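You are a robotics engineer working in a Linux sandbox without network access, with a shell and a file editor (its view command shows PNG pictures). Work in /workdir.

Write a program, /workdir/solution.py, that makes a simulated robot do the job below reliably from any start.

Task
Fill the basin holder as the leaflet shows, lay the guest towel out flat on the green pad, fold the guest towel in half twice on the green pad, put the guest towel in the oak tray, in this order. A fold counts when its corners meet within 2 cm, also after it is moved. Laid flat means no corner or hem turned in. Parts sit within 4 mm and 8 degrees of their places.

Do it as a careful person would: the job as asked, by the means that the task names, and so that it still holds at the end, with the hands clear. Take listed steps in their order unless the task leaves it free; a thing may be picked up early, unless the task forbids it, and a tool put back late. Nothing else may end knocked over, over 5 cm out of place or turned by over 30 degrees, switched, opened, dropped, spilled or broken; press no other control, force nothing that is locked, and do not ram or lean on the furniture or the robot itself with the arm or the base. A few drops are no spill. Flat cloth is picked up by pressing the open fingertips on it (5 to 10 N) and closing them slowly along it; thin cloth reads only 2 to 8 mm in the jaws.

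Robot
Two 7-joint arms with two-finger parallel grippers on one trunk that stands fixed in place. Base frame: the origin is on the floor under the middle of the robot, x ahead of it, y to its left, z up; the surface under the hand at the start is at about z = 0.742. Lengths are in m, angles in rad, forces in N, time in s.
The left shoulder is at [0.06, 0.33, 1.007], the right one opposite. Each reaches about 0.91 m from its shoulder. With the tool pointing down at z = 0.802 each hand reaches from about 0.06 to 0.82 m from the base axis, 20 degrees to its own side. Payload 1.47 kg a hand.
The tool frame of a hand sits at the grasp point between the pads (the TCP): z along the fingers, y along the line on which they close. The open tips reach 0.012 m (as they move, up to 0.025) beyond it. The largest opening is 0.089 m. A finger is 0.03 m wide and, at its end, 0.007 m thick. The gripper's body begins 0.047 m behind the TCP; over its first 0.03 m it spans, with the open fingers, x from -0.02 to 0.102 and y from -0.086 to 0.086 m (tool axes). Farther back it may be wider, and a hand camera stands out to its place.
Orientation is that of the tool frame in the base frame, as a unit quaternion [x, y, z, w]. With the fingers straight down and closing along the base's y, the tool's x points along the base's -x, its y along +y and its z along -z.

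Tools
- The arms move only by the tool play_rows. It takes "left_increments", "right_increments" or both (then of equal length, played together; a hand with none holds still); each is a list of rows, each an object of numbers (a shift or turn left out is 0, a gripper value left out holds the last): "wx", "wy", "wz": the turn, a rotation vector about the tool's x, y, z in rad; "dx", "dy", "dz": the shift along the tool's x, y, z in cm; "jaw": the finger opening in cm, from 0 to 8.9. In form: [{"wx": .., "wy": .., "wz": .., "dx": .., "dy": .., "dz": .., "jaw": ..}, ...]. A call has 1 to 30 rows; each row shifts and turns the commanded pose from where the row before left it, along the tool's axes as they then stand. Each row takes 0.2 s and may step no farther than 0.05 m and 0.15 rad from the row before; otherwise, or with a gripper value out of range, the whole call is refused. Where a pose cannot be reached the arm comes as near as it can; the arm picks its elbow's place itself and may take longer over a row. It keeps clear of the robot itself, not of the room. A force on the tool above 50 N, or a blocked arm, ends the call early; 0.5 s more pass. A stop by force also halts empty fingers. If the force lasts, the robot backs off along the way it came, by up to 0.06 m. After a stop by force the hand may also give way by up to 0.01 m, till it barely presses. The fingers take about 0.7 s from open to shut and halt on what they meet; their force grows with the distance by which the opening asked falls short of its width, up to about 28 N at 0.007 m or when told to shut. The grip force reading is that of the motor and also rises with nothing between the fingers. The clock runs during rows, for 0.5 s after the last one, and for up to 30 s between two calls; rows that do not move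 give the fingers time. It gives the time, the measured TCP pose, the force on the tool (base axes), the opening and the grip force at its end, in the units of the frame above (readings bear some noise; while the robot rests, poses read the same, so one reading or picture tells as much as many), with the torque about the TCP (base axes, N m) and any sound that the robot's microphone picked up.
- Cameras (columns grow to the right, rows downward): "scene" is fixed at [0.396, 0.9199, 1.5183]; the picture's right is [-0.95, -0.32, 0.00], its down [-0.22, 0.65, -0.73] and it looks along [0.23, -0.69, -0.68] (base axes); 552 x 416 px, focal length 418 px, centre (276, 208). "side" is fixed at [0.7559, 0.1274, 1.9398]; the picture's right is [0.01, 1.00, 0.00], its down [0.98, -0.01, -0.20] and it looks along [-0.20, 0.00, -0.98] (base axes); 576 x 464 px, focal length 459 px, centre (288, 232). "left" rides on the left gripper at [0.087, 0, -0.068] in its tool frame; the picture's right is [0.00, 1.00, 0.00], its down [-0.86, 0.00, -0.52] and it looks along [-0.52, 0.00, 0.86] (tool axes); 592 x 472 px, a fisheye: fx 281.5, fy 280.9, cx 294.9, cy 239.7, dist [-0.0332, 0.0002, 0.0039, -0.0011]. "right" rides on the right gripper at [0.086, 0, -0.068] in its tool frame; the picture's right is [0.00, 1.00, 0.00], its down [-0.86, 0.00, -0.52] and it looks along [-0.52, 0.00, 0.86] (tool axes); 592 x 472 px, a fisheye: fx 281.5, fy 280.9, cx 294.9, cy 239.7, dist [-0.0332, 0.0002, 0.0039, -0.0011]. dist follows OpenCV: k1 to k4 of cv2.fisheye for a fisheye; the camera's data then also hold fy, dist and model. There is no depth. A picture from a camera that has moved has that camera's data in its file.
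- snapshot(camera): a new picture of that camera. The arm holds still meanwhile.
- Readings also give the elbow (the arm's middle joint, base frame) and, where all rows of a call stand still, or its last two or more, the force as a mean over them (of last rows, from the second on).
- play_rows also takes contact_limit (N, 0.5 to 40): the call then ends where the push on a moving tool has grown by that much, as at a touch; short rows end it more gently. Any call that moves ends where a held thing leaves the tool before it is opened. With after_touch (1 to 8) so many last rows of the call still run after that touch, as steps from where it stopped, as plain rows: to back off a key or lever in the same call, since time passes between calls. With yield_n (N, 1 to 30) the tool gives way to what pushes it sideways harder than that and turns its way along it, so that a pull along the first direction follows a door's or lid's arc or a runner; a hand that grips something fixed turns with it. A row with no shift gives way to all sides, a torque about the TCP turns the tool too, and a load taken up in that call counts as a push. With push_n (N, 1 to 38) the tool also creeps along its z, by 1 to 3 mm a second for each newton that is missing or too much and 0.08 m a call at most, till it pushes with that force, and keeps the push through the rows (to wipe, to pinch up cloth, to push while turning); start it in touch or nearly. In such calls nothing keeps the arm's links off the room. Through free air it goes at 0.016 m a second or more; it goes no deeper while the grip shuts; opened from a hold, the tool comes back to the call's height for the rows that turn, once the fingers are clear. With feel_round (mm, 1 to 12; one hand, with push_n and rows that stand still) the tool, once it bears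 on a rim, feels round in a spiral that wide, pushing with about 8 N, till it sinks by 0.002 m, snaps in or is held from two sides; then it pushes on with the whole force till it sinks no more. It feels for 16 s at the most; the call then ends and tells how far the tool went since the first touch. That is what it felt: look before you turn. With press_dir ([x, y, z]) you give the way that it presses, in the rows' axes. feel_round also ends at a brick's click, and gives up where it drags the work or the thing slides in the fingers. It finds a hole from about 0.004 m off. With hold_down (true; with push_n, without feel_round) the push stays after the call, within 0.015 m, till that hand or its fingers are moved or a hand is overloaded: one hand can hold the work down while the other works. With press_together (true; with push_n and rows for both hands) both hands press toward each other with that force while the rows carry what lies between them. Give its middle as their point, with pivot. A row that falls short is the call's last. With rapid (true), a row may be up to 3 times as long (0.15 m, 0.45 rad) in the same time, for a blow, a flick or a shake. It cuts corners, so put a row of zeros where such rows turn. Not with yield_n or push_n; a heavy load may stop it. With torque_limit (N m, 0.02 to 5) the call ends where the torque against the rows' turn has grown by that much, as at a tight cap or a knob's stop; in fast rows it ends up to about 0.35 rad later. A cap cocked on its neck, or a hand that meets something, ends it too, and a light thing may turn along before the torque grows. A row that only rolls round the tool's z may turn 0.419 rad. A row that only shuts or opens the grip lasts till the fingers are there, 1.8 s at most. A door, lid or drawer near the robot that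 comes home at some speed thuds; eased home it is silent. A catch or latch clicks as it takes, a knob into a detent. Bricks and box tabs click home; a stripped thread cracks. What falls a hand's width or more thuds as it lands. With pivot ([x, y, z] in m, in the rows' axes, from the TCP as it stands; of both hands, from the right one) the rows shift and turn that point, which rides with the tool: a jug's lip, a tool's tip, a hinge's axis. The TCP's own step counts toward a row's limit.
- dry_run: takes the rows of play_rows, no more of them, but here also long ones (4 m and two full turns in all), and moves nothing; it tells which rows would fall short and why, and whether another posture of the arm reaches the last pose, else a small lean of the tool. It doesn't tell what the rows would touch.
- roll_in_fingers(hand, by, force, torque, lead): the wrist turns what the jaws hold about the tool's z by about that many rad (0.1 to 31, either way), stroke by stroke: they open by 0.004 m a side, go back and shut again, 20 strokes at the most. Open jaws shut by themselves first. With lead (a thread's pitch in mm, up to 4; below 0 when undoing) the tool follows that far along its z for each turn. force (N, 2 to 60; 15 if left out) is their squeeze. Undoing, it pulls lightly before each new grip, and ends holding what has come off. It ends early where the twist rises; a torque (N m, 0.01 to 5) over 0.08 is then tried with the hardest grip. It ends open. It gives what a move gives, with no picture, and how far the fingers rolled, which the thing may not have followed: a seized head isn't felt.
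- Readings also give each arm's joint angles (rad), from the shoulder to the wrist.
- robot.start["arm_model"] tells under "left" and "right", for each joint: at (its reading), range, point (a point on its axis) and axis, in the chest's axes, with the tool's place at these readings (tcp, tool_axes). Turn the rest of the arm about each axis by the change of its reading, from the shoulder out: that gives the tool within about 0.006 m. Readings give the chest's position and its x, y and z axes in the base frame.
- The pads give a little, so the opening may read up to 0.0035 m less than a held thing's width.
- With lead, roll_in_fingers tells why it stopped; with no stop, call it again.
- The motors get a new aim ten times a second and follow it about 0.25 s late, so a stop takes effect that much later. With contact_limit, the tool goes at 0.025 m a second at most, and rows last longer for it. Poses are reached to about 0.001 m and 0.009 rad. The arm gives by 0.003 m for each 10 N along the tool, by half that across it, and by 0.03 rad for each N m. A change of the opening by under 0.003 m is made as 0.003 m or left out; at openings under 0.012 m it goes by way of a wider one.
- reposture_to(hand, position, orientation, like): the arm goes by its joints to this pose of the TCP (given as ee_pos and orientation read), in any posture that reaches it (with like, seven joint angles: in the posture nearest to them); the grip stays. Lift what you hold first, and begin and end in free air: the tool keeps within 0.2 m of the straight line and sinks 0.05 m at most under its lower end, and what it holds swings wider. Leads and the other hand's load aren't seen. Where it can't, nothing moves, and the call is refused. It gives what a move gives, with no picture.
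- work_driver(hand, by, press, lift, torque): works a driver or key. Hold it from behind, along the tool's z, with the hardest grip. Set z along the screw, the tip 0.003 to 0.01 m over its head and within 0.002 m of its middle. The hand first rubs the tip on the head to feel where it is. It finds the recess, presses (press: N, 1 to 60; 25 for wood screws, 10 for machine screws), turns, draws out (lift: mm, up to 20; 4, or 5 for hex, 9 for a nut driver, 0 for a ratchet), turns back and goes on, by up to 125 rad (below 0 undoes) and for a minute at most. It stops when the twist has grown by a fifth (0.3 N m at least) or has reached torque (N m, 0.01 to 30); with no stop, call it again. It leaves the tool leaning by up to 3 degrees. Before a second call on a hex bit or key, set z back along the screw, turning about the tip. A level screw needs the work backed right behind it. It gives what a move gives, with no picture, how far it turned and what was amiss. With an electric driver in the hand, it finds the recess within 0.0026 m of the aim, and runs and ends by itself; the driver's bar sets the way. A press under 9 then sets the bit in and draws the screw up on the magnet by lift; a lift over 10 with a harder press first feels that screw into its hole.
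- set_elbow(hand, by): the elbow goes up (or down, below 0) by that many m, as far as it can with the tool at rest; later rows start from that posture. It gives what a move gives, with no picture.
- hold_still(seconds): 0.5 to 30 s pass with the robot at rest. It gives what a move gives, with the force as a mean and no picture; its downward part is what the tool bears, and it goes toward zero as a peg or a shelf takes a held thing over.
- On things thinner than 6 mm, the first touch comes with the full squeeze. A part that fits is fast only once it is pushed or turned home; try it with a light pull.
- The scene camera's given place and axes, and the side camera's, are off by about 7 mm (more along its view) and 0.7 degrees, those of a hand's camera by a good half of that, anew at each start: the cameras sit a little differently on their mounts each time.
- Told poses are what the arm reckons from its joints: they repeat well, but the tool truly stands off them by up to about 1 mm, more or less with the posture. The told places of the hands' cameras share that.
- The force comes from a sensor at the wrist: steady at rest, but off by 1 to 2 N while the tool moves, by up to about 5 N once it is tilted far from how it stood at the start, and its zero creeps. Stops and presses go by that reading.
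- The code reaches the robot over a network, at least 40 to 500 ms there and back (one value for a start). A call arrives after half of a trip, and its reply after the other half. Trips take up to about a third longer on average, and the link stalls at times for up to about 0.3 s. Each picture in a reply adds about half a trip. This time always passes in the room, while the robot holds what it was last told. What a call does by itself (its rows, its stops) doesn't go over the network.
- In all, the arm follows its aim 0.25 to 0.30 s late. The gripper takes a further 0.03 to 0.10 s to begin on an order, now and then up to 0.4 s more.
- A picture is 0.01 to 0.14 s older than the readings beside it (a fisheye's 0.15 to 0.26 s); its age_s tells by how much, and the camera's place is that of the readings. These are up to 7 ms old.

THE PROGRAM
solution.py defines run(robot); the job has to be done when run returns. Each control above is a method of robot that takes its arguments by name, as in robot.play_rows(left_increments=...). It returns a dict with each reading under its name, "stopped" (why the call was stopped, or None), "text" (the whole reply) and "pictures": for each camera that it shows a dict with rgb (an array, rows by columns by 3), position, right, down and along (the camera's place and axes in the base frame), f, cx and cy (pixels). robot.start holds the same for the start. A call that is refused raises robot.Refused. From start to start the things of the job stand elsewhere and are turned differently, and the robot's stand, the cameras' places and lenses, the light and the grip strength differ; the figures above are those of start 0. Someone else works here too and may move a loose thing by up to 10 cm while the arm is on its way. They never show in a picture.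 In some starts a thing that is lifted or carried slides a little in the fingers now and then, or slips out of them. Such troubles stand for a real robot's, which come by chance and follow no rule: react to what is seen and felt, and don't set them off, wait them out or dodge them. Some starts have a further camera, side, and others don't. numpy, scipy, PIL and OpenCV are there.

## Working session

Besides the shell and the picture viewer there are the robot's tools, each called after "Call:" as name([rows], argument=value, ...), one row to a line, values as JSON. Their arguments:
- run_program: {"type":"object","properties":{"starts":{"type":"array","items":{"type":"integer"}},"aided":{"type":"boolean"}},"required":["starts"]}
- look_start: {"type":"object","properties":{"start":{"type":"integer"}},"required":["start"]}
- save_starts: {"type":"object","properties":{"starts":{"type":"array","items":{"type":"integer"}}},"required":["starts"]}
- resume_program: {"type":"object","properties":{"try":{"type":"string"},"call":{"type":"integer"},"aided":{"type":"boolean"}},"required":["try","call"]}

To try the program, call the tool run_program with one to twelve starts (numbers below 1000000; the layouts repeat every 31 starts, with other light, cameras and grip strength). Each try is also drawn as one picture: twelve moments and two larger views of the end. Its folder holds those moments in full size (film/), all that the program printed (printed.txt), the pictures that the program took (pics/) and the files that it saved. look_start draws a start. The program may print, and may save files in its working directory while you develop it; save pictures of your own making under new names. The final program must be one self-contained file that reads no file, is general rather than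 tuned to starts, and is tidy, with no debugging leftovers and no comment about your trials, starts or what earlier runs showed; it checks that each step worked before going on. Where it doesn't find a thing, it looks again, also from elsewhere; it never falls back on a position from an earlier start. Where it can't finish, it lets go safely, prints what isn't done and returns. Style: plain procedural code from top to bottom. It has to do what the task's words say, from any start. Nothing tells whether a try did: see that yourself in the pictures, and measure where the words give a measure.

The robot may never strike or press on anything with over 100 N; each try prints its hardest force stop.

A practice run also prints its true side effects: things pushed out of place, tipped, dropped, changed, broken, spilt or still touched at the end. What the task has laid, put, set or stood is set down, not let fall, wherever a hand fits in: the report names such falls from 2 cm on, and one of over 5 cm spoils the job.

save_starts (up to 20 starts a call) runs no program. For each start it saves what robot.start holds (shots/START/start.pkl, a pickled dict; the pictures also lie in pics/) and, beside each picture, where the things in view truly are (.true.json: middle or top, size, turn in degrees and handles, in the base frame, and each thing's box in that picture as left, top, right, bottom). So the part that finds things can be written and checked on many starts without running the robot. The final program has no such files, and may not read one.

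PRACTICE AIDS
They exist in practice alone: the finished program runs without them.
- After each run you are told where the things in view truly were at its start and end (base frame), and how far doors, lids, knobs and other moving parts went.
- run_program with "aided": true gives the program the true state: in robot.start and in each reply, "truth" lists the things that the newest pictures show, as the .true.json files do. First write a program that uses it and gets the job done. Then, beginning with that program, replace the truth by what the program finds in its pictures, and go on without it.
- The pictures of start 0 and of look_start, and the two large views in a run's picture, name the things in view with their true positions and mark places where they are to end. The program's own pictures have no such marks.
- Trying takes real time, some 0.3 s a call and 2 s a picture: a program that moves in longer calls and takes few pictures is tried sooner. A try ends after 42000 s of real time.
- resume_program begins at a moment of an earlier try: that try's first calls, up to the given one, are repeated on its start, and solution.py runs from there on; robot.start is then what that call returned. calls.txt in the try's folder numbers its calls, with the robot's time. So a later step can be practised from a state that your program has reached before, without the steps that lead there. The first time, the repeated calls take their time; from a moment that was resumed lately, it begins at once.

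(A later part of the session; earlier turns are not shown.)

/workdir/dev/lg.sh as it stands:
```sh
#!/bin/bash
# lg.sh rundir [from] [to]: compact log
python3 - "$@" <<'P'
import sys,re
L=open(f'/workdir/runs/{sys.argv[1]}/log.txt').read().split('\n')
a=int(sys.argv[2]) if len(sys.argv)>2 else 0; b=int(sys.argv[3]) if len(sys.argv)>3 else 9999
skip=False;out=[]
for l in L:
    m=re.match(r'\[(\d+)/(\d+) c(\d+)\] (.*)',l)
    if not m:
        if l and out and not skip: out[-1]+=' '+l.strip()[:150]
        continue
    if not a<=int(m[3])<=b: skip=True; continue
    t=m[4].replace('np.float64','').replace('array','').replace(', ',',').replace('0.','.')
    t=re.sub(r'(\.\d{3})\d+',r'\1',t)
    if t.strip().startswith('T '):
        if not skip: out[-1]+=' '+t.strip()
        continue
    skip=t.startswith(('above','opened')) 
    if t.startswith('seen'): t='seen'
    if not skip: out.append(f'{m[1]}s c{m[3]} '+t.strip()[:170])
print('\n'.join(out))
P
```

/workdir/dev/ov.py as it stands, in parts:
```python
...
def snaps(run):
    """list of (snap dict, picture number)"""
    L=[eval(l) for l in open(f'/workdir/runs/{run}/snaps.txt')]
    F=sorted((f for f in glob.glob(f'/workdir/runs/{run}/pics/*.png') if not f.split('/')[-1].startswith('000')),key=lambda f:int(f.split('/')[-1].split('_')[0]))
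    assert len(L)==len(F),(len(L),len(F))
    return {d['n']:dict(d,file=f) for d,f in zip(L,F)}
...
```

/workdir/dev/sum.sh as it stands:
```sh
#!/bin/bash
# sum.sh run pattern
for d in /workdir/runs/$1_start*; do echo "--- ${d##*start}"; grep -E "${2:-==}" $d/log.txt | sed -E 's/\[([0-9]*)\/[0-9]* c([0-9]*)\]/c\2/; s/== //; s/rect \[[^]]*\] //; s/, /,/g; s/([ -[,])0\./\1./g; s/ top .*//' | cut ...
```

Call:
run_program(starts=[67,71,85,92,63,82,88,38,43,75,55,50], aided=true)

```text
start 67: the program ran to its end; ended at 707 s after 375 calls; force stops 0; side effects: none; picture: runs/025_start67/film.png
truly, at the start (base frame, m): basin holder middle [0.614, 0.315, 0.757], turned -107.0 degrees; toothbrush tube middle [0.745, 0.398, 0.79], turned -115.0 degrees; tooth beaker middle [0.471, 0.467, 0.783], turned 91.0 degrees; mouthwash bottle middle [0.785, 0.525, 0.782], turned 133.0 degrees; hand cream bottle middle [0.499, 0.555, 0.782], turned 148.0 degrees; wrapped soap middle [0.578, 0.498, 0.762], turned -104.0 degrees; guest towel middle [0.673, 0.01, 0.764], its own corners [[0.566, 0.027, 0.745], [0.639, -0.059, 0.747], [0.787, -0.114, 0.745], [0.582, 0.019, 0.803]], 26% lying open; green pad top [0.628, 0.05, 0.742], turned -90.0 degrees; towel tray top [0.588, -0.34, 0.746], turned -90.0 degrees; oak tray middle [0.588, -0.34, 0.754], turned -90.0 degrees
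truly, at the end (base frame, m): basin holder middle [0.612, 0.316, 0.757], turned -118.0 degrees; toothbrush tube middle [0.661, 0.407, 0.799], turned -145.0 degrees; tooth beaker middle [0.636, 0.362, 0.792], turned -13.0 degrees; mouthwash bottle middle [0.61, 0.314, 0.791], turned -173.0 degrees; hand cream bottle middle [0.588, 0.273, 0.792], turned 167.0 degrees; wrapped soap middle [0.567, 0.231, 0.774], turned -118.0 degrees; guest towel middle [0.585, -0.341, 0.759], its own corners [[0.686, -0.282, 0.754], [0.684, -0.278, 0.749], [0.69, -0.279, 0.767], [0.699, -0.279, 0.762]], 27% lying open; green pad top [0.628, 0.05, 0.742], turned -90.0 degrees; towel tray top [0.588, -0.34, 0.746], turned -90.0 degrees; oak tray middle [0.588, -0.34, 0.754], turned -90.0 degrees
Trying again, as the mouthwash bottle is not seen in its socket
Trying again, as a move was cut short: stopped in row 9 (left hand): the held thing left the tool; the commanded pose is now the measured one
Trying again, as the hand cream bottle is not seen in its socket
All done.

start 71: the program ran to its end; ended at 578 s after 278 calls; force stops 0; side effects: none; picture: runs/025_start71/film.png
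truly, at the start (base frame, m): basin holder middle [0.5, 0.263, 0.757], turned 123.0 degrees; toothbrush tube middle [0.626, 0.421, 0.79], turned -63.0 degrees; tooth beaker middle [0.349, 0.56, 0.783], turned -66.0 degrees; mouthwash bottle middle [0.559, 0.491, 0.782], turned 5.0 degrees; hand cream bottle middle [0.454, 0.49, 0.782], turned -164.0 degrees; wrapped soap middle [0.64, 0.348, 0.762], turned 43.0 degrees; guest towel middle [0.58, 0.021, 0.765], its own corners [[0.476, -0.04, 0.745], [0.575, -0.056, 0.751], [0.727, -0.049, 0.749], [0.499, -0.013, 0.798]], 26% lying open; green pad top [0.528, 0.0, 0.742], turned -90.0 degrees; towel tray top [0.488, -0.39, 0.746], turned -90.0 degrees; oak tray middle [0.488, -0.39, 0.754], turned -90.0 degrees
truly, at the end (base frame, m): basin holder middle [0.501, 0.266, 0.757], turned 129.0 degrees; toothbrush tube middle [0.565, 0.187, 0.801], turned -41.0 degrees; tooth beaker middle [0.534, 0.227, 0.793], turned -117.0 degrees; mouthwash bottle middle [0.5, 0.268, 0.791], turned 118.0 degrees; hand cream bottle middle [0.47, 0.306, 0.791], turned 141.0 degrees; wrapped soap middle [0.44, 0.341, 0.771], turned -52.0 degrees; guest towel middle [0.486, -0.402, 0.757], its own corners [[0.585, -0.334, 0.749], [0.587, -0.332, 0.755], [0.598, -0.341, 0.759], [0.587, -0.341, 0.767]], 28% lying open; green pad top [0.528, 0.0, 0.742], turned -90.0 degrees; towel tray top [0.488, -0.39, 0.746], turned -90.0 degrees; oak tray middle [0.488, -0.39, 0.754], turned -90.0 degrees; basin set leaflet middle [0.81, 0.557, 0.873], turned -91.0 degrees
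Trying again, as the hand cream bottle is not seen in its socket
All done.

start 85: the program ran to its end; ended at 717 s after 342 calls; force stops 0; side effects: none; picture: runs/025_start85/film.png
truly, at the start (base frame, m): basin holder middle [0.744, 0.213, 0.757], turned -122.0 degrees; toothbrush tube middle [0.757, 0.409, 0.79], turned -102.0 degrees; tooth beaker middle [0.524, 0.329, 0.783], turned -84.0 degrees; mouthwash bottle middle [0.617, 0.431, 0.782], turned 108.0 degrees; hand cream bottle middle [0.522, 0.416, 0.782], turned 158.0 degrees; wrapped soap middle [0.676, 0.39, 0.762], turned -154.0 degrees; guest towel middle [0.674, -0.084, 0.764], its own corners [[0.568, -0.053, 0.745], [0.645, -0.155, 0.746], [0.786, -0.215, 0.745], [0.586, -0.071, 0.809]], 27% lying open; green pad top [0.678, -0.05, 0.742], turned -90.0 degrees; towel tray top [0.638, -0.44, 0.746], turned -90.0 degrees
truly, at the end (base frame, m): basin holder middle [0.741, 0.215, 0.757], turned -133.0 degrees; toothbrush tube middle [0.811, 0.291, 0.799], turned -116.0 degrees; tooth beaker middle [0.776, 0.253, 0.792], turned -76.0 degrees; mouthwash bottle middle [0.74, 0.214, 0.791], turned -32.0 degrees; hand cream bottle middle [0.707, 0.178, 0.792], turned 174.0 degrees; wrapped soap middle [0.676, 0.145, 0.773], turned -133.0 degrees; guest towel middle [0.632, -0.443, 0.758], its own corners [[0.733, -0.385, 0.755], [0.735, -0.379, 0.749], [0.735, -0.382, 0.766], [0.744, -0.381, 0.76]], 27% lying open; green pad top [0.678, -0.05, 0.742], turned -90.0 degrees; towel tray top [0.638, -0.44, 0.746], turned -90.0 degrees; oak tray middle [0.638, -0.44, 0.754], turned -90.0 degrees
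Trying again, as the hand cream bottle is not seen in its socket
All done.

start 92: the program ran to its end; ended at 674 s after 321 calls; force stops 0; side effects: none; picture: runs/025_start92/film.png
truly, at the start (base frame, m): basin holder middle [0.605, 0.271, 0.757], turned -83.0 degrees; toothbrush tube middle [0.734, 0.406, 0.79], turned -104.0 degrees; tooth beaker middle [0.477, 0.481, 0.783], turned -73.0 degrees; mouthwash bottle middle [0.716, 0.458, 0.782], turned 43.0 degrees; hand cream bottle middle [0.439, 0.333, 0.782], turned -78.0 degrees; wrapped soap middle [0.716, 0.349, 0.762], turned -58.0 degrees; guest towel middle [0.588, -0.029, 0.762], its own corners [[0.482, -0.019, 0.745], [0.566, -0.094, 0.745], [0.716, -0.154, 0.745], [0.499, -0.038, 0.803]], 28% lying open; green pad top [0.628, 0.0, 0.742], turned -90.0 degrees; towel tray top [0.588, -0.39, 0.746], turned -90.0 degrees; oak tray middle [0.588, -0.39, 0.754], turned -90.0 degrees
truly, at the end (base frame, m): basin holder middle [0.599, 0.274, 0.757], turned -91.0 degrees; toothbrush tube middle [0.6, 0.377, 0.798], turned -55.0 degrees; tooth beaker middle [0.599, 0.326, 0.792], turned -140.0 degrees; mouthwash bottle middle [0.599, 0.272, 0.791], turned -38.0 degrees; hand cream bottle middle [0.598, 0.224, 0.792], turned -2.0 degrees; wrapped soap middle [0.597, 0.178, 0.774], turned 89.0 degrees; guest towel middle [0.56, -0.399, 0.759], its own corners [[0.66, -0.335, 0.749], [0.663, -0.336, 0.755], [0.673, -0.34, 0.758], [0.664, -0.339, 0.766]], 26% lying open; green pad top [0.628, 0.0, 0.742], turned -90.0 degrees; towel tray top [0.588, -0.39, 0.746], turned -90.0 degrees; oak tray middle [0.588, -0.39, 0.754], turned -90.0 degrees
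Trying again, as the mouthwash bottle does not go into its socket
All done.

start 63: the program ran to its end; ended at 1105 s after 462 calls; force stops 0; side effects: none; picture: runs/025_start63/film.png
truly, at the start (base frame, m): basin holder middle [0.629, 0.32, 0.755], turned 174.0 degrees; toothbrush tube middle [0.857, 0.38, 0.79], turned -126.0 degrees; tooth beaker middle [0.556, 0.471, 0.783], turned -85.0 degrees; mouthwash bottle middle [0.7, 0.47, 0.782], turned -135.0 degrees; hand cream bottle middle [0.475, 0.45, 0.782], turned -165.0 degrees; wrapped soap middle [0.637, 0.478, 0.762], turned 85.0 degrees; guest towel middle [0.626, -0.018, 0.764], its own corners [[0.511, -0.042, 0.745], [0.615, -0.096, 0.745], [0.759, -0.117, 0.745], [0.531, -0.034, 0.787]], 26% lying open; green pad top [0.678, 0.0, 0.742], turned -90.0 degrees; towel tray top [0.638, -0.39, 0.746], turned -90.0 degrees
truly, at the end (base frame, m): basin holder middle [0.629, 0.318, 0.755], turned 172.0 degrees; toothbrush tube middle [0.731, 0.303, 0.798], turned -38.0 degrees; tooth beaker middle [0.68, 0.31, 0.791], turned -69.0 degrees; mouthwash bottle middle [0.627, 0.319, 0.789], turned -163.0 degrees; hand cream bottle middle [0.579, 0.325, 0.789], turned 180.0 degrees; wrapped soap middle [0.534, 0.33, 0.77], turned -8.0 degrees; guest towel middle [0.631, -0.396, 0.758], its own corners [[0.749, -0.343, 0.758], [0.73, -0.339, 0.766], [0.736, -0.338, 0.749], [0.733, -0.334, 0.753]], 26% lying open; green pad top [0.678, 0.0, 0.742], turned -90.0 degrees; towel tray top [0.638, -0.39, 0.746], turned -90.0 degrees; oak tray middle [0.638, -0.39, 0.754], turned -90.0 degrees
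Trying again, as the fingers missed the tooth beaker
Trying again, as a pinch caught no cloth
The towel is not right yet, as forced
All done.

start 82: the program ran to its end; ended at 1036 s after 513 calls; force stops 0; side effects: none; picture: runs/025_start82/film.png
truly, at the start (base frame, m): basin holder middle [0.598, 0.315, 0.757], turned 15.0 degrees; toothbrush tube middle [0.638, 0.453, 0.79], turned -104.0 degrees; tooth beaker middle [0.692, 0.595, 0.783], turned 15.0 degrees; mouthwash bottle middle [0.517, 0.599, 0.782], turned -99.0 degrees; hand cream bottle middle [0.561, 0.465, 0.782], turned 51.0 degrees; wrapped soap middle [0.71, 0.483, 0.762], turned 104.0 degrees; guest towel middle [0.72, 0.039, 0.766], its own corners [[0.606, 0.024, 0.745], [0.708, -0.039, 0.746], [0.875, -0.02, 0.752], [0.627, 0.03, 0.809]], 23% lying open; green pad top [0.678, 0.05, 0.742], turned -90.0 degrees; towel tray top [0.638, -0.34, 0.746], turned -90.0 degrees
truly, at the end (base frame, m): basin holder middle [0.598, 0.352, 0.756], turned 16.0 degrees; toothbrush tube middle [0.499, 0.324, 0.8], turned -114.0 degrees; tooth beaker middle [0.549, 0.338, 0.792], turned 3.0 degrees; mouthwash bottle middle [0.6, 0.352, 0.791], turned -108.0 degrees; hand cream bottle middle [0.647, 0.366, 0.79], turned 37.0 degrees; wrapped soap middle [0.692, 0.377, 0.771], turned -164.0 degrees; guest towel middle [0.53, 0.092, 0.754], its own corners [[0.468, 0.189, 0.745], [0.468, 0.192, 0.751], [0.469, 0.21, 0.751], [0.467, 0.197, 0.762]], 28% lying open; green pad top [0.678, 0.05, 0.742], turned -90.0 degrees; towel tray top [0.638, -0.34, 0.746], turned -90.0 degrees; oak tray middle [0.638, -0.34, 0.754], turned -90.0 degrees
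The towel is not right yet, as the folded towel's corners are 0.023 m apart
The towel is not right yet, as the folded towel's corners are 0.022 m apart
Stopping, as the towel could not be folded well
Not done: lay the towel flat, fold the towel twice, put the towel in the tray

start 88: the program ran to its end; ended at 980 s after 450 calls; force stops 0; side effects: none; picture: runs/025_start88/film.png
truly, at the start (base frame, m): basin holder middle [0.576, 0.256, 0.755], turned 4.0 degrees; toothbrush tube middle [0.691, 0.353, 0.79], turned -60.0 degrees; tooth beaker middle [0.613, 0.443, 0.783], turned 42.0 degrees; mouthwash bottle middle [0.769, 0.254, 0.782], turned 46.0 degrees; hand cream bottle middle [0.596, 0.351, 0.782], turned -32.0 degrees; wrapped soap middle [0.831, 0.374, 0.762], turned 86.0 degrees; guest towel middle [0.665, -0.075, 0.764], its own corners [[0.568, -0.132, 0.745], [0.661, -0.153, 0.751], [0.811, -0.154, 0.747], [0.582, -0.107, 0.798]], 27% lying open; green pad top [0.678, -0.05, 0.742], turned -90.0 degrees; towel tray top [0.638, -0.44, 0.746], turned -90.0 degrees
truly, at the end (base frame, m): basin holder middle [0.577, 0.256, 0.755], turned 4.0 degrees; toothbrush tube middle [0.474, 0.249, 0.798], turned -75.0 degrees; tooth beaker middle [0.526, 0.253, 0.791], turned 11.0 degrees; mouthwash bottle middle [0.581, 0.256, 0.789], turned 46.0 degrees; hand cream bottle middle [0.628, 0.259, 0.789], turned -47.0 degrees; wrapped soap middle [0.674, 0.261, 0.77], turned -177.0 degrees; guest towel middle [0.635, -0.441, 0.758], its own corners [[0.736, -0.376, 0.754], [0.732, -0.37, 0.749], [0.734, -0.376, 0.766], [0.746, -0.377, 0.76]], 27% lying open; green pad top [0.678, -0.05, 0.742], turned -90.0 degrees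; towel tray top [0.638, -0.44, 0.746], turned -90.0 degrees; oak tray middle [0.638, -0.44, 0.754], turned -90.0 degrees
The towel is not right yet, as the folded towel's corners are 0.031 m apart
All done.

start 38: the program ran to its end; ended at 829 s after 424 calls; force stops 0; side effects: none; picture: runs/025_start38/film.png
truly, at the start (base frame, m): basin holder middle [0.497, 0.174, 0.757], turned 147.0 degrees; toothbrush tube middle [0.805, 0.271, 0.79], turned -103.0 degrees; tooth beaker middle [0.445, 0.364, 0.783], turned 31.0 degrees; mouthwash bottle middle [0.717, 0.212, 0.782], turned -84.0 degrees; hand cream bottle middle [0.524, 0.328, 0.782], turned 145.0 degrees; wrapped soap middle [0.665, 0.377, 0.762], turned -166.0 degrees; guest towel middle [0.54, -0.11, 0.762], its own corners [[0.421, -0.121, 0.745], [0.522, -0.189, 0.745], [0.683, -0.201, 0.754], [0.447, -0.13, 0.801]], 28% lying open; green pad top [0.578, -0.1, 0.742], turned -90.0 degrees; towel tray top [0.538, -0.49, 0.746], turned -90.0 degrees
truly, at the end (base frame, m): basin holder middle [0.497, 0.175, 0.757], turned 145.0 degrees; toothbrush tube middle [0.581, 0.117, 0.801], turned -44.0 degrees; tooth beaker middle [0.54, 0.146, 0.793], turned 13.0 degrees; mouthwash bottle middle [0.496, 0.178, 0.791], turned -100.0 degrees; hand cream bottle middle [0.456, 0.205, 0.791], turned 129.0 degrees; wrapped soap middle [0.419, 0.23, 0.771], turned 145.0 degrees; guest towel middle [0.53, -0.499, 0.758], its own corners [[0.629, -0.43, 0.749], [0.631, -0.434, 0.754], [0.639, -0.437, 0.759], [0.632, -0.44, 0.768]], 27% lying open; green pad top [0.578, -0.1, 0.742], turned -90.0 degrees; towel tray top [0.538, -0.49, 0.746], turned -90.0 degrees; oak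 tray middle [0.538, -0.49, 0.754], turned -90.0 degrees
The towel is not right yet, as forced
All done.

start 43: the program ran to its end; ended at 719 s after 366 calls; force stops 0; side effects: none; picture: runs/025_start43/film.png
truly, at the start (base frame, m): basin holder middle [0.549, 0.236, 0.757], turned 132.0 degrees; toothbrush tube middle [0.695, 0.258, 0.79], turned -83.0 degrees; tooth beaker middle [0.483, 0.469, 0.783], turned 72.0 degrees; mouthwash bottle middle [0.766, 0.441, 0.782], turned 124.0 degrees; hand cream bottle middle [0.614, 0.451, 0.782], turned 138.0 degrees; wrapped soap middle [0.79, 0.297, 0.762], turned -175.0 degrees; guest towel middle [0.655, -0.099, 0.764], its own corners [[0.549, -0.135, 0.745], [0.646, -0.173, 0.745], [0.799, -0.183, 0.745], [0.56, -0.123, 0.788]], 27% lying open; green pad top [0.628, -0.05, 0.742], turned -90.0 degrees; towel tray top [0.588, -0.44, 0.746], turned -90.0 degrees; oak tray middle [0.588, -0.44, 0.754], turned -90.0 degrees
truly, at the end (base frame, m): basin holder middle [0.548, 0.236, 0.757], turned 131.0 degrees; toothbrush tube middle [0.617, 0.16, 0.801], turned -37.0 degrees; tooth beaker middle [0.582, 0.198, 0.793], turned 42.0 degrees; mouthwash bottle middle [0.546, 0.237, 0.791], turned 62.0 degrees; hand cream bottle middle [0.515, 0.274, 0.791], turned 91.0 degrees; wrapped soap middle [0.484, 0.308, 0.771], turned 131.0 degrees; guest towel middle [0.586, -0.448, 0.758], its own corners [[0.687, -0.388, 0.771], [0.701, -0.395, 0.754], [0.693, -0.388, 0.755], [0.693, -0.386, 0.749]], 27% lying open; green pad top [0.628, -0.05, 0.742], turned -90.0 degrees; towel tray top [0.588, -0.44, 0.746], turned -90.0 degrees; oak tray middle [0.588, -0.44, 0.754], turned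 -90.0 degrees
The towel is not right yet, as forced
All done.

start 75: the program ran to its end; ended at 994 s after 493 calls; force stops 0; side effects: none; picture: runs/025_start75/film.png
truly, at the start (base frame, m): basin holder middle [0.563, 0.431, 0.755], turned -172.0 degrees; toothbrush tube middle [0.713, 0.548, 0.79], turned -65.0 degrees; tooth beaker middle [0.808, 0.38, 0.783], turned -133.0 degrees; mouthwash bottle middle [0.425, 0.547, 0.782], turned -13.0 degrees; hand cream bottle middle [0.595, 0.564, 0.782], turned -95.0 degrees; wrapped soap middle [0.644, 0.538, 0.762], turned 164.0 degrees; guest towel middle [0.645, 0.107, 0.763], its own corners [[0.529, 0.129, 0.745], [0.616, 0.033, 0.746], [0.756, -0.021, 0.745], [0.547, 0.109, 0.793]], 27% lying open; green pad top [0.628, 0.1, 0.742], turned -90.0 degrees; towel tray top [0.588, -0.29, 0.746], turned -90.0 degrees; oak tray middle [0.588, -0.29, 0.754], turned -90.0 degrees
truly, at the end (base frame, m): basin holder middle [0.563, 0.433, 0.755], turned -171.0 degrees; toothbrush tube middle [0.664, 0.449, 0.798], turned 26.0 degrees; tooth beaker middle [0.614, 0.441, 0.791], turned -116.0 degrees; mouthwash bottle middle [0.561, 0.432, 0.789], turned -28.0 degrees; hand cream bottle middle [0.514, 0.424, 0.789], turned -95.0 degrees; wrapped soap middle [0.468, 0.417, 0.77], turned -171.0 degrees; guest towel middle [0.584, -0.303, 0.759], its own corners [[0.685, -0.236, 0.749], [0.68, -0.245, 0.754], [0.695, -0.245, 0.752], [0.683, -0.237, 0.767]], 27% lying open; green pad top [0.628, 0.1, 0.742], turned -90.0 degrees; towel tray top [0.588, -0.29, 0.746], turned -90.0 degrees; oak tray middle [0.588, -0.29, 0.754], turned -90.0 degrees
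Trying again, as a move was cut short: out of reach
Trying again, as a move was cut short: out of reach
The towel is not right yet, as forced
All done.

start 55: the program ran to its end; ended at 821 s after 377 calls; force stops 0; side effects: none; picture: runs/025_start55/film.png
truly, at the start (base frame, m): basin holder middle [0.374, 0.202, 0.756], turned -84.0 degrees; toothbrush tube middle [0.619, 0.286, 0.79], turned -59.0 degrees; tooth beaker middle [0.412, 0.405, 0.783], turned 154.0 degrees; mouthwash bottle middle [0.623, 0.231, 0.782], turned -73.0 degrees; hand cream bottle middle [0.466, 0.283, 0.782], turned -95.0 degrees; wrapped soap middle [0.688, 0.286, 0.762], turned -60.0 degrees; guest towel middle [0.539, -0.164, 0.764], its own corners [[0.427, -0.14, 0.745], [0.513, -0.236, 0.745], [0.67, -0.287, 0.745], [0.446, -0.165, 0.8]], 27% lying open; green pad top [0.528, -0.1, 0.742], turned -90.0 degrees; towel tray top [0.488, -0.49, 0.746], turned -90.0 degrees; oak tray middle [0.488, -0.49, 0.754], turned -90.0 degrees
truly, at the end (base frame, m): basin holder middle [0.375, 0.203, 0.756], turned -84.0 degrees; toothbrush tube middle [0.363, 0.305, 0.798], turned -135.0 degrees; tooth beaker middle [0.369, 0.254, 0.791], turned 95.0 degrees; mouthwash bottle middle [0.375, 0.201, 0.791], turned -146.0 degrees; hand cream bottle middle [0.381, 0.154, 0.792], turned -22.0 degrees; wrapped soap middle [0.386, 0.107, 0.773], turned 96.0 degrees; guest towel middle [0.485, -0.494, 0.758], its own corners [[0.598, -0.437, 0.758], [0.586, -0.433, 0.766], [0.587, -0.429, 0.749], [0.591, -0.433, 0.755]], 27% lying open; green pad top [0.528, -0.1, 0.742], turned -90.0 degrees; towel tray top [0.488, -0.49, 0.746], turned -90.0 degrees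; oak tray middle [0.488, -0.49, 0.754], turned -90.0 degrees
Trying again, as a move was cut short: stopped in row 22 (left hand): the held thing left the tool; the commanded pose is now the measured one
Trying again, as the towel shows no side corner
The towel is not right yet, as the folded towel measures 0.257 by 0.157 m
All done.

start 50: the program ran to its end; ended at 770 s after 369 calls; force stops 0; side effects: none; picture: runs/025_start50/film.png
truly, at the start (base frame, m): basin holder middle [0.633, 0.42, 0.755], turned 95.0 degrees; toothbrush tube middle [0.669, 0.208, 0.79], turned -112.0 degrees; tooth beaker middle [0.462, 0.416, 0.783], turned 83.0 degrees; mouthwash bottle middle [0.781, 0.233, 0.782], turned -68.0 degrees; hand cream bottle middle [0.616, 0.199, 0.782], turned -146.0 degrees; wrapped soap middle [0.724, 0.232, 0.762], turned 175.0 degrees; guest towel middle [0.604, -0.027, 0.764], its own corners [[0.491, -0.037, 0.745], [0.589, -0.102, 0.745], [0.704, -0.155, 0.745], [0.519, -0.04, 0.809]], 26% lying open; green pad top [0.628, -0.1, 0.742], turned -90.0 degrees; towel tray top [0.588, -0.49, 0.746], turned -90.0 degrees
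truly, at the end (base frame, m): basin holder middle [0.633, 0.418, 0.755], turned 94.0 degrees; toothbrush tube middle [0.641, 0.316, 0.798], turned -82.0 degrees; tooth beaker middle [0.637, 0.367, 0.791], turned 129.0 degrees; mouthwash bottle middle [0.633, 0.421, 0.789], turned 36.0 degrees; hand cream bottle middle [0.63, 0.468, 0.789], turned 169.0 degrees; wrapped soap middle [0.625, 0.514, 0.77], turned 94.0 degrees; guest towel middle [0.583, -0.498, 0.758], its own corners [[0.68, -0.434, 0.768], [0.698, -0.442, 0.758], [0.688, -0.441, 0.754], [0.686, -0.438, 0.749]], 27% lying open; green pad top [0.628, -0.1, 0.742], turned -90.0 degrees; towel tray top [0.588, -0.49, 0.746], turned -90.0 degrees; oak tray middle [0.588, -0.49, 0.754], turned -90.0 degrees
The towel is not right yet, as forced
All done.
```

```bash
cd /workdir; dev/sum.sh 025 "==|TROUBLE|FAILED" 130
```

```text
--- 38
c207 flat -.044 .443 .289 pair [-275,12,4] pair [-275,19,10] open 1.0
c220 fold1 -.073 .442 .153 pair [4,-4,9] pair [-3,17,13] open .51
c236 fold2 -.049 .225 .147 MAX 13 rel [[2,-5],[5,8],[9,7]] open .27
c241 stagger [2.  8.5]
c257 tray 1.522 .222 .144 MAX 12 rel [[1,-5],[8,-10],[1,-7]] open .27
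c262 stagger [6.  6.5]
c262 TROUBLE forced
c345 flat -.003 .442 .286 pair [-273,0,10] pair [-277,0,7] open 1.0
c358 fold1 -.039 .442 .154 pair [2,-3,5] pair [-6,18,17] open .51
c374 fold2 -.020 .226 .146 MAX 16 rel [[2,-4],[5,10],[12,9]] open .27
c379 stagger [ 4. 12.]
c395 tray 1.535 .222 .143 MAX 12 rel [[2,-4],[10,-7],[3,-10]] open .27
c400 stagger [ 8. 1.]
--- 43
c187 flat .000 .440 .288 pair [-271,1,13] pair [-275,6,12] open 1.0
c199 fold1 -.014 .437 .152 pair [1,-5,6] pair [-2,12,10] open .51
c216 fold2 .004 .224 .147 MAX 16 rel [[1,-6],[2,10],[6,8]] open .27
c221 stagger [ 3. 12.]
c221 TROUBLE forced
c287 flat -.002 .442 .286 pair [-276,1,8] pair [276,-1,0] open 1.0
c299 fold1 -.010 .438 .149 pair [1,-4,7] pair [0,13,19] open .51
c316 fold2 -.038 .227 .146 MAX 17 rel [[7,12],[-1,-4],[8,7]] open .27
c321 stagger [ 6. 13.]
c337 tray 1.496 .223 .141 MAX 15 rel [[8,-9],[0,-2],[-6,-2]] open .27
c342 stagger [13.5  9. ]
--- 50
c180 flat .004 .443 .287 pair [-276,1,6] pair [-277,3,7] open 1.0
c193 fold1 -.008 .442 .150 pair [2,-4,12] pair [-2,15,13] open .51
c209 fold2 .014 .224 .149 MAX 15 rel [[-2,-4],[-5,11],[-6,7]] open .27
c214 stagger [ 4.5 14. ]
c230 tray 1.559 .220 .144 MAX 15 rel [[1,1],[10,2],[-4,9]] open .26
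c235 stagger [ .  11.5]
c235 TROUBLE forced
c304 flat .014 .443 .286 pair [277,5,5] pair [276,4,0] open 1.0
c317 fold1 .005 .442 .147 pair [1,3,13] pair [1,12,17] open .51
c333 fold2 .000 .228 .146 MAX 17 rel [[3,17],[0,2],[-1,9]] open .27
c338 stagger [ 7.5 18. ]
c354 tray 1.535 .223 .141 MAX 19 rel [[2,-3],[12,-4],[-6,4]] open .27
c359 stagger [16.5 12.5]
--- 55
c104 TROUBLE a move was cut short: stopped in row 22 (left hand): the held thing left the tool; the commanded pose is now the meas
c181 TROUBLE the towel shows no side corner
c202 flat -.045 .442 .288 pair [-271,9,4] pair [-272,10,13] open 1.0
c214 fold1 -.078 .436 .153 pair [4,-3,4] pair [-7,12,13] open .51
c230 fold2 -.204 .257 .157 open .28
c230 TROUBLE the folded towel measures .257 by .157 m
c299 flat -.005 .443 .285 pair [-275,5,8] pair [-275,6,8] open 1.0
c311 fold1 -.030 .441 .150 pair [2,0,7] pair [-7,16,7] open .51
c327 fold2 -.016 .226 .146 MAX 10 rel [[1,0],[2,10],[7,6]] open .27
c332 stagger [ 6.  12.5]
c348 tray 1.528 .222 .144 MAX 13 rel [[4,-4],[11,-8],[-1,-4]] open .27
c353 stagger [1.5 1. ]
--- 63
c40 TROUBLE the fingers missed the tooth beaker
c179 TROUBLE a pinch caught no cloth
c214 flat -.001 .442 .287 pair [-278,-4,2] pair [-276,-2,7] open 1.0
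c226 fold1 -.029 .441 .151 pair [6,-3,13] pair [-5,13,16] open .5
c242 fold2 -.036 .226 .146 MAX 17 rel [[6,12],[2,-4],[13,10]] open .26
c247 stagger [ 4.5 13.5]
c263 tray 1.523 .223 .141 MAX 11 rel [[-2,-5],[8,-7],[-3,-7]] open .27
c268 stagger [1.5  8. ]
c268 TROUBLE forced
c398 flat .000 .440 .288 pair [-278,-3,2] pair [-274,1,4] open 1.0
c410 fold1 -.015 .440 .151 pair [0,-1,14] pair [-4,11,12] open .51
c426 fold2 .000 .228 .146 MAX 18 rel [[-2,-2],[1,16],[4,8]] open .27
c431 stagger [ 9. 18.]
c447 tray 1.502 .224 .143 MAX 19 rel [[-3,4],[13,-5],[-6,-1]] open .26
c452 stagger [17.  13.5]
--- 67
c77 TROUBLE the mouthwash bottle is not seen in its socket
c92 TROUBLE a move was cut short: stopped in row 9 (left hand): the held thing left the tool; the commanded pose is now the measur
c120 TROUBLE the hand cream bottle is not seen in its socket
c296 flat .000 .444 .284 pair [-275,2,8] pair [-274,5,4] open 1.0
c308 fold1 -.020 .441 .147 pair [4,1,10] pair [-7,14,8] open .52
c324 fold2 -.050 .225 .144 MAX 11 rel [[1,0],[1,11],[7,7]] open .26
c329 stagger [ 6.5 13. ]
c345 tray 1.547 .226 .144 MAX 15 rel [[2,-4],[15,-1],[6,-1]] open .27
c350 stagger [ 9.5 16.5]
--- 71
c94 TROUBLE the hand cream bottle is not seen in its socket
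c200 flat .015 .445 .287 pair [-278,-1,4] pair [-275,-4,8] open 1.0
c212 fold1 .003 .444 .151 pair [-3,3,12] pair [-4,13,12] open .51
c228 fold2 -.021 .227 .145 MAX 17 rel [[-5,4],[1,17],[8,15]] open .26
c233 stagger [ 4.  12.5]
c249 tray 1.569 .224 .145 MAX 14 rel [[2,2],[13,-7],[2,-7]] open .28
c254 stagger [1.  11.5]
--- 75
c105 TROUBLE a move was cut short: out of reach
c108 TROUBLE a move was cut short: out of reach
c292 flat -.000 .442 .286 pair [-276,-1,4] pair [-278,3,2] open 1.0
c304 fold1 -.019 .440 .148 pair [2,0,7] pair [-1,13,18] open .51
c320 fold2 .000 .224 .140 MAX 10 rel [[0,0],[4,10],[3,5]] open .27
c325 stagger [ 4.5 1.5]
c325 TROUBLE forced
c428 flat -.009 .436 .289 pair [261,3,3] pair [-275,3,0] open .99
c440 fold1 -.017 .438 .152 pair [-1,-9,22] pair [2,9,20] open .51
c457 fold2 .021 .223 .148 MAX 19 rel [[8,13],[9,-6],[5,6]] open .27
c462 stagger [ 6.5 12.5]
c478 tray 1.558 .219 .148 MAX 14 rel [[10,-9],[-5,-9],[-2,-1]] open .27
c483 stagger [1.5  9.5]
--- 82
c272 flat .000 .443 .286 pair [-275,-2,8] pair [-272,3,13] open 1.0
c284 fold1 -.039 .442 .154 pair [4,2,10] pair [-8,16,18] open .51
c301 fold2 -.059 .230 .144 MAX 24 rel [[7,21],[1,2],[17,17]] open .26
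c306 stagger [ 7.5 23. ]
c306 TROUBLE the folded towel's corners are .023 m apart
c468 flat .000 .442 .286 pair [-272,0,7] pair [-275,0,10] open 1.0
c481 fold1 -.004 .441 .147 pair [0,4,6] pair [-1,8,5] open .51
c497 fold2 -.020 .232 .145 MAX 21 rel [[0,3],[1,21],[-1,8]] open .28
c502 stagger [13.  22.5]
c502 TROUBLE the folded towel's corners are .022 m apart
c503 FAILED the towel could not be folded well
--- 85
c92 TROUBLE the hand cream bottle is not seen in its socket
c260 flat .016 .441 .287 pair [-274,-7,7] pair [-276,-2,9] open 1.0
c273 fold1 -.010 .443 .148 pair [17,-3,18] pair [-5,12,11] open .51
c289 fold2 -.024 .225 .146 MAX 27 rel [[27,2],[3,11],[9,7]] open .26
c294 stagger [ 6.5 11.5]
c312 tray 1.525 .220 .140 MAX 11 rel [[-2,-6],[9,-2],[0,-3]] open .27
c317 stagger [ 9.  1.5]
--- 88
c212 flat .009 .442 .287 pair [-277,-3,6] pair [-273,-2,9] open 1.0
c225 fold1 -.015 .441 .150 pair [4,2,11] pair [-4,12,12] open .51
c241 fold2 .000 .228 .144 MAX 16 rel [[1,2],[2,16],[5,10]] open .27
c246 stagger [ 7.  18.5]
c262 tray 1.523 .226 .142 MAX 31 rel [[12,-4],[31,-1],[21,2]] open .27
c267 stagger [ 8.5 31. ]
c267 TROUBLE the folded towel's corners are .031 m apart
c385 flat .000 .442 .287 pair [-276,-3,6] pair [-277,-4,8] open 1.0
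c397 fold1 -.013 .443 .149 pair [3,1,11] pair [-4,11,10] open .51
c414 fold2 -.081 .226 .145 MAX 16 rel [[1,1],[5,16],[10,11]] open .27
c419 stagger [ 6.5 18. ]
c435 tray -1.571 .224 .140 MAX 15 rel [[4,-6],[14,-7],[2,-6]] open .27
c440 stagger [12.  14.5]
--- 92
c90 TROUBLE the mouthwash bottle does not go into its socket
c242 flat .000 .440 .286 pair [-277,0,3] pair [-275,1,8] open 1.0
c254 fold1 -.011 .437 .149 pair [1,-3,11] pair [-4,8,9] open .51
c271 fold2 -.014 .226 .147 MAX 18 rel [[-1,-3],[3,15],[7,11]] open .27
c276 stagger [ 5. 16.]
c292 tray 1.537 .220 .146 MAX 13 rel [[3,-1],[13,-5],[4,-4]] open .26
c297 stagger [ 8. 13.]
```

```bash
cd /workdir; dev/lg.sh 025_start67 58 135 | cut -c1-200
```

```text
102s c62 gripped .029 ERR blue[0,0,-1] tilt0 foot.74
102s c62 carry at .122 .015
109s c65 track basin holder [ .001  .001 -.001] .97
109s c65 aim ERR hold[0,0,-1] tilt1 foot.74 yaw-.5
111s c67 track basin holder [ . -. -.] .94
111s c67 aim ERR hold[0,0,-1] tilt1 foot.74 yaw-.4
115s c69 ! play_rows stopped in row 7 (left hand): the force on the tool changed by as much as was asked; the commanded pose now lies on the row's line,as far along as th
115s c70 pushed .019 ERR blue[0,-1,0] tilt0 foot.769
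133s c71 ! play_rows the left tool went since the first touch: [-.001,.000,-.000]
133s c71 felt -.000 ERR blue[0,-1,0] tilt1 foot.75
143s c77 released ERR blue[1,-1,1] tilt1 foot.75
143s c77 track basin holder [.001 .    .001] .4
143s c77 locate basin holder (([.619,.314,.743]),np.False_) [((.37),0),((.36),0),((.24),0)]
143s c77 TROUBLE the mouthwash bottle is not seen in its socket
152s c84 track basin holder [-.     .002  .001] .86
152s c84 seated? toothbrush tube [-.     .001  .   ] .84 1.0
152s c84 seated? tooth beaker [.001 .001 .   ] .8 1.0
152s c84 seated? mouthwash bottle [-.001  .     .   ] .73 1.0
152s c84 seated? hand cream bottle [-.  .  .] .4 .0
152s c84 seated? wrapped soap [-.003  .004  .   ] .51 .0
152s c84 locate hand cream bottle (([.499,.555,.74 ]),np.False_) [((.77),0),((.77),0),((.77),0)]
152s c84 locate wrapped soap (([.577,.498,.74 ]),np.False_) [((.9),0),((.41),1),((.39),0)]
152s c84 stock ERR tube[0,-1,3] beak[0,0,1] blue[0,1,1] pink[0,0,-1] soap[-1,0,0] yaw-.7 hold[0,-1,0] yaw.0
152s c84 plan hand cream bottle [(([.499,.555,.8  ]),(.52),(.0)),(([.596,.27 ,.811]),(.79),(.0))]
158s c86 track hand cream bottle [ .    -.001  .   ] .76
164s c91 gripped .029 ERR pink[-1,0,-1] tilt0 foot.74
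164s c91 carry at .122 .026
166s c92 ! play_rows heard: thud
166s c92 ! play_rows stopped in row 9 (left hand): the held thing left the tool; the commanded pose is now the measured one
166s c92 TROUBLE a move was cut short: stopped in row 9 (left hand): the held thing left the tool; the commanded pose is now the measured one
176s c99 track basin holder [-.  .  .] .86
176s c99 seated? toothbrush tube [-.     .001  .   ] .86 1.0
176s c99 seated? tooth beaker [.    .001 .   ] .84 1.0
176s c99 seated? mouthwash bottle [-.001  .     .   ] .73 1.0
176s c99 seated? hand cream bottle [-. -.  .] .39 .0
176s c99 seated? wrapped soap [-.003  .004  .   ] .51 .0
176s c99 locate hand cream bottle (([.5  ,.555,.74 ]),np.False_) [((.76),0),((.75),0),((.75),0)]
176s c99 locate wrapped soap (([.577,.498,.74 ]),np.False_) [((.89),0),((.44),0),((.41),1)]
176s c99 stock ERR tube[0,0,3] beak[-1,0,1] blue[0,1,1] pink[-1,0,-1] soap[-1,0,0] yaw-.9 hold[0,0,0] yaw.1
176s c99 plan hand cream bottle [(([.5  ,.555,.8  ]),(.52),(.0)),(([.596,.27 ,.811]),(.79),(.0))]
181s c101 track hand cream bottle [ .001 -.001  .   ] .75
187s c106 gripped .029 ERR pink[0,0,-1] tilt0 foot.74
187s c106 carry at .122 .026
194s c109 track basin holder [ .001 -.001  .001] .92
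194s c109 aim ERR hold[1,-1,0] tilt1 foot.74 yaw-.4
196s c111 track basin holder [ .001 -.     .   ] .67
196s c111 locate basin holder (([.405,.35 ,.74 ]),np.False_) [((.52),0),((.42),0),((.41),0)]
196s c111 aim ERR hold[2,-1,0] tilt1 foot.74 yaw-.5
201s c113 ! play_rows stopped in row 7 (left hand): the force on the tool changed by as much as was asked; the commanded pose now lies on the row's line,as far along as th
201s c114 pushed .018 ERR pink[0,-1,0] tilt0 foot.769
215s c115 ! play_rows the left tool went since the first touch: [-.004,.009,.000]
215s c115 felt -.001 ERR pink[0,0,-1] tilt1 foot.75
222s c120 released ERR pink[4,-10,0] tilt1 foot.75
222s c120 track basin holder [ .     .004 -.002] .35
222s c120 locate basin holder (([.621,.319,.742]),np.False_) [((.39),0),((.37),0),((.31),0)]
222s c120 TROUBLE the hand cream bottle is not seen in its socket
231s c127 track basin holder [ .002  .004 -.002] .42
231s c127 locate basin holder (([.617,.322,.742]),np.False_) [((.82),0),((.51),0),((.29),0)]
231s c127 seated? toothbrush tube [-.  .  .] .82 1.0
231s c127 seated? tooth beaker [.001 .001 .   ] .81 1.0
231s c127 seated? mouthwash bottle [-.001  .     .   ] .69 1.0
231s c127 seated? hand cream bottle [-.     .001  .   ] .76 1.0
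231s c127 seated? wrapped soap [ .004 -.     .   ] .56 .0
231s c127 locate wrapped soap (([.577,.498,.74 ]),np.False_) [((.9),0),((.43),1),((.38),0)]
231s c127 stock ERR tube[0,0,3] beak[0,-1,1] blue[0,1,1] pink[1,-2,0] soap[-1,0,0] yaw-2.3 hold[0,0,0] yaw-.1
231s c127 plan wrapped soap [(([.577,.498,.79 ]),(1.29),(.0)),(([.572,.237,.801]),(1.08),(.0))]
238s c129 track wrapped soap [ .001 -.001  .   ] .8
244s c134 gripped .050 ERR soap[0,0,0] tilt0 foot.74 yaw-.1
244s c134 carry at .1 .006
```

```bash
cd /workdir; dev/lg.sh 025_start71 80 100 | cut -c1-200; echo; dev/lg.sh 025_start85 78 98 | cut -c1-200; echo; dev/lg.sh 025_start92 62 110 | cut -c1-200
```

```text
173s c81 gripped .030 ERR pink[1,1,0] tilt0 foot.74
173s c81 carry at .047 .015
178s c84 track basin holder [-.002 -.002 -.001] .88
178s c84 aim ERR hold[0,-2,-1] tilt1 foot.74 yaw.1
182s c86 ! play_rows stopped in row 5 (left hand): the force on the tool changed by as much as was asked; the commanded pose now lies on the row's line,as far along as th
182s c87 pushed .026 ERR pink[2,-1,7] tilt0 foot.769
201s c88 ! play_rows the left tool went since the first touch: [.000,.0,-.000]
201s c88 felt .006 ERR pink[1,0,7] tilt0 foot.749
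202s c89 ! play_rows stopped in row 3 (left hand): the force on the tool changed by as much as was asked; the commanded pose now lies on the row's line,as far along as th
209s c94 released ERR pink[0,-1,1] tilt1 foot.749
209s c94 track basin holder [ .003  .002 -.   ] .36
209s c94 locate basin holder (([.518,.272,.743]),np.False_) [((.46),0),((.41),0),((.32),0)]
209s c94 TROUBLE the hand cream bottle is not seen in its socket

162s c80 gripped .029 ERR pink[-1,0,-1] tilt0 foot.74
162s c80 carry at .047 .013
169s c83 track basin holder [ .001 -.    -.001] .82
169s c83 aim ERR hold[0,0,-1] tilt1 foot.74 yaw.4
173s c85 ! play_rows stopped in row 7 (left hand): the force on the tool changed by as much as was asked; the commanded pose now lies on the row's line,as far along as th
173s c86 pushed .018 ERR pink[-2,-2,0] tilt0 foot.769
192s c87 ! play_rows the left tool went since the first touch: [.000,.000,.0]
192s c87 felt -.000 ERR pink[-2,-1,-1] tilt0 foot.75
200s c92 released ERR pink[-3,-2,0] tilt1 foot.75
200s c92 track basin holder [-.     .002 -.001] .37
200s c92 locate basin holder (([.839,.257,.745]),np.False_) [((.29),0),((.28),0),((.27),0)]
200s c92 TROUBLE the hand cream bottle is not seen in its socket

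131s c64 track basin holder [.001 .002 .   ] .95
131s c64 aim ERR hold[1,1,0] tilt1 foot.74 yaw.2
131s c64 carry at .047 .01
135s c67 track basin holder [-.     .     .001] .96
135s c67 aim ERR hold[0,1,0] tilt1 foot.74 yaw.1
138s c69 ! play_rows stopped in row 3 (left hand): the force on the tool changed by as much as was asked; the commanded pose now lies on the row's line,as far along as th
138s c70 pushed .040 ERR blue[0,3,42] tilt1 foot.75
156s c71 ! play_rows the left tool went since the first touch: [.000,.000,-.002]
156s c71 felt .037 ERR blue[0,2,39] tilt1 foot.75
158s c73 track basin holder [.001 .001 .001] .95
158s c73 aim ERR hold[0,1,0] tilt1 foot.74 yaw-.1
161s c75 ! play_rows stopped in row 3 (left hand): the force on the tool changed by as much as was asked; the commanded pose now lies on the row's line,as far along as th
161s c76 pushed .037 ERR blue[1,1,38] tilt1 foot.75
179s c77 ! play_rows the left tool went since the first touch: [-.003,-.000,-.001]
179s c77 felt .036 ERR blue[0,1,37] tilt1 foot.75
181s c79 track basin holder [-.001  .001 -.   ] .38
181s c79 locate basin holder (([.604,.223,.743]),np.False_) [((.86),0),((.6),0),((.34),0)]
181s c79 aim ERR hold[5,-51,0] tilt1 foot.74 yaw.5
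181s c79 carry at .1 .011
193s c83 track basin holder [-.002 -.002  .001] .69
193s c83 locate basin holder (([.6  ,.254,.743]),np.False_) [((.6),0),((.59),0),((.34),0)]
193s c83 aim ERR hold[3,-53,0] tilt1 foot.74 yaw.5
196s c85 track basin holder [-.004 -.     .   ] .71
196s c85 locate basin holder (([.599,.22 ,.742]),np.False_) [((.71),0),((.43),0),((.37),0)]
196s c85 aim ERR hold[3,-54,0] tilt0 foot.742 yaw-.1
200s c87 ! play_rows stopped in row 3 (left hand): the force on the tool changed by as much as was asked; the commanded pose now lies on the row's line,as far along as th
200s c88 pushed .036 ERR blue[-1,-1,36] tilt0 foot.75
218s c89 ! play_rows the left tool went since the first touch: [-.000,-.001,.000]
218s c89 felt .036 ERR blue[0,-2,37] tilt1 foot.75
220s c90 TROUBLE the mouthwash bottle does not go into its socket
220s c90 carry at .122 .026
230s c94 ! play_rows stopped in row 2 (left hand): the force on the tool changed by as much as was asked; the commanded pose now lies on the row's line,as far along as th
244s c104 track basin holder [-.001  .001  .002] .63
244s c104 locate basin holder (([.598,.273,.744]),np.False_) [((.81),0),((.55),0),((.42),0)]
244s c104 seated? toothbrush tube [-.     .001  .   ] .72 1.0
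244s c104 seated? tooth beaker [-.     .001  .   ] .81 1.0
244s c104 seated? mouthwash bottle [-.  .  .] .46 .0
244s c104 seated? hand cream bottle [-.     .001  .   ] .45 .0
244s c104 seated? wrapped soap [-.003  .003  .   ] .34 .0
244s c104 locate mouthwash bottle (([.489,.126,.742]),np.False_) [((.74),0),((.74),0),((.74),0)]
244s c104 locate hand cream bottle (([.439,.334,.74 ]),np.False_) [((.67),0),((.67),0),((.67),0)]
244s c104 locate wrapped soap (([.716,.35 ,.74 ]),np.False_) [((.79),0),((.79),0),((.78),0)]
244s c104 stock ERR tube[-1,1,3] beak[0,1,1] blue[0,0,-1] pink[0,1,-1] soap[0,1,0] yaw.2 hold[0,1,0] yaw.5
244s c104 plan mouthwash bottle [(([.489,.126,.802]),(-.52),(.0)),(([.598,.271,.811]),(-1.57),(.0))]
252s c106 track mouthwash bottle [-.002  .001  .   ] .8
```

```bash
cd /workdir; dev/lg.sh 025_start92 52 65 | cut -c1-220; python3 - <<'E'
for l in open('/workdir/runs/025_start92/snaps.txt'):
    d=eval(l)
    if 55<=d['n']<=92:
        t=[t for t in d['truth'] if 'mouth' in t['name']]
        print(d['n'],[round(x,3) for x in d['pose']['left'][0]],d['open']['left'],t and (t[0]['centre'],t[0]['tilt']))
E
echo; dev/lg.sh 025_start55 96 125 | cut -c1-200; echo; dev/lg.sh 025_start75 100 112 | cut -c1-260; echo;  dev/lg.sh 025_start63 30 42 | cut -c1-220
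```

```text
112s c54 released ERR beak[-1,1,1] tilt1 foot.748
112s c54 track basin holder [-.001 -.001  .   ] .87
112s c54 seated? tooth beaker [-.     .001  .   ] .85 1.0
112s c54 plan mouthwash bottle [(([.716,.459,.8  ]),(.26),(.0)),(([.605,.269,.811]),(-1.57),(.0))]
115s c56 track mouthwash bottle [-.002 -.001  .   ] .76
122s c61 gripped .029 ERR blue[-2,-1,0] tilt0 foot.74
122s c61 carry at .122 .026
131s c64 track basin holder [.001 .002 .   ] .95
131s c64 aim ERR hold[1,1,0] tilt1 foot.74 yaw.2
131s c64 carry at .047 .01
56 [0.715, 0.457, 0.879] 0.0876 ([0.716, 0.458, 0.782], 0)
61 [0.713, 0.458, 0.795] 0.0297 ([0.716, 0.459, 0.782], 0)
64 [0.603, 0.27, 0.912] 0.0213 ([0.605, 0.267, 0.855], 3)
67 [0.606, 0.273, 0.847] 0.0207 ([0.606, 0.27, 0.792], 1)
70 [0.606, 0.274, 0.847] 0.0207 ([0.606, 0.27, 0.791], 1)
73 [0.605, 0.274, 0.853] 0.0204 ([0.605, 0.271, 0.8], 0)
76 [0.605, 0.273, 0.844] 0.0204 ([0.604, 0.271, 0.792], 1)
79 [0.599, 0.273, 0.851] 0.0204 ([0.599, 0.271, 0.8], 1)
83 [0.602, 0.223, 0.888] 0.0204 ([0.601, 0.226, 0.833], 1)
85 [0.6, 0.221, 0.842] 0.0204 ([0.6, 0.223, 0.791], 0)
88 [0.599, 0.221, 0.843] 0.0204 ([0.6, 0.223, 0.792], 0)

190s c97 track wrapped soap [-.001  .001  .   ] .78
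199s c102 gripped .050 ERR soap[0,0,-1] tilt0 foot.74 yaw-.1
199s c102 carry at .1 .007
207s c104 ! play_rows heard: thud
207s c104 ! play_rows stopped in row 22 (left hand): the held thing left the tool; the commanded pose is now the measured one
207s c104 TROUBLE a move was cut short: stopped in row 22 (left hand): the held thing left the tool; the commanded pose is now the measured one
219s c111 track basin holder [-.     .001  .   ] .88
219s c111 seated? toothbrush tube [.003 .    .   ] .81 .32
219s c111 seated? tooth beaker [. . .] .82 1.0
219s c111 seated? mouthwash bottle [.    .001 .   ] .79 1.0
219s c111 seated? hand cream bottle [.001 .001 .   ] .7 1.0
219s c111 seated? wrapped soap [-.002  .002  .   ] .49 .0
219s c111 locate wrapped soap (([.471,.16 ,.74 ]),np.False_) [((.69),0),((.69),0),((.69),0)]
219s c111 stock ERR tube[0,-1,3] beak[0,0,2] blue[0,0,1] pink[-1,-1,0] soap[-1,0,-2] tilt5 foot.74 yaw-.6 hold[0,0,1] yaw-.2
219s c111 plan wrapped soap [(([.471,.16 ,.79 ]),(.86),(.0)),(([.384,.105,.801]),(1.67),(.0))]
225s c113 track wrapped soap [ .001 -.001  .   ] .6
225s c113 locate wrapped soap (([.472,.159,.74 ]),np.False_) [((.59),0),((.56),0),((.56),0)]
234s c118 gripped .050 ERR soap[1,0,-2] tilt2 foot.741 yaw.1
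234s c118 carry at .1 .006
241s c121 track basin holder [ .002 -.001  .   ] .88
241s c121 aim ERR hold[2,-1,1] tilt1 foot.74 yaw-.2
244s c123 track basin holder [ .     .001 -.001] .81
244s c123 aim ERR hold[2,0,0] tilt1 foot.74 yaw.1
249s c125 ! play_rows stopped in row 8 (left hand): the force on the tool changed by as much as was asked; the commanded pose now lies on the row's line,as far along as th

176s c102 gripped .049 ERR soap[-1,1,0] tilt0 foot.74 yaw.1
176s c102 carry at .122 .013
184s c105 ! play_rows left hand out of reach,approached as far as the arm can: row 4 (row 4: joint 5,7 at its end (1 is at the shoulder); short by .018 m and .017 rad)
184s c105 TROUBLE a move was cut short: out of reach
184s c105 carry at .047 .026
188s c108 ! play_rows left hand out of reach,approached as far as the arm can: row 1 (row 1: joint 5,7 at its end (1 is at the shoulder); short by .015 m and .017 rad)
188s c108 TROUBLE a move was cut short: out of reach
188s c108 carry at .047 .026
195s c112 ! play_rows stopped in row 10 (left hand): the force on the tool changed by as much as was asked; the commanded pose now lies on the row's line,as far along as t

74s c34 released ERR tube[1,-1,2] tilt0 foot.748
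74s c34 track basin holder [-.001  .001 -.   ] .95
74s c34 seated? toothbrush tube [-.  .  .] .89 1.0
74s c34 plan tooth beaker [(([.556,.472,.812]),(.26),(.0)),(([.679,.314,.822]),(.0),(.0))]
79s c36 track tooth beaker [-.001 -.003  .   ] .89
87s c40 TROUBLE the fingers missed the tooth beaker
```

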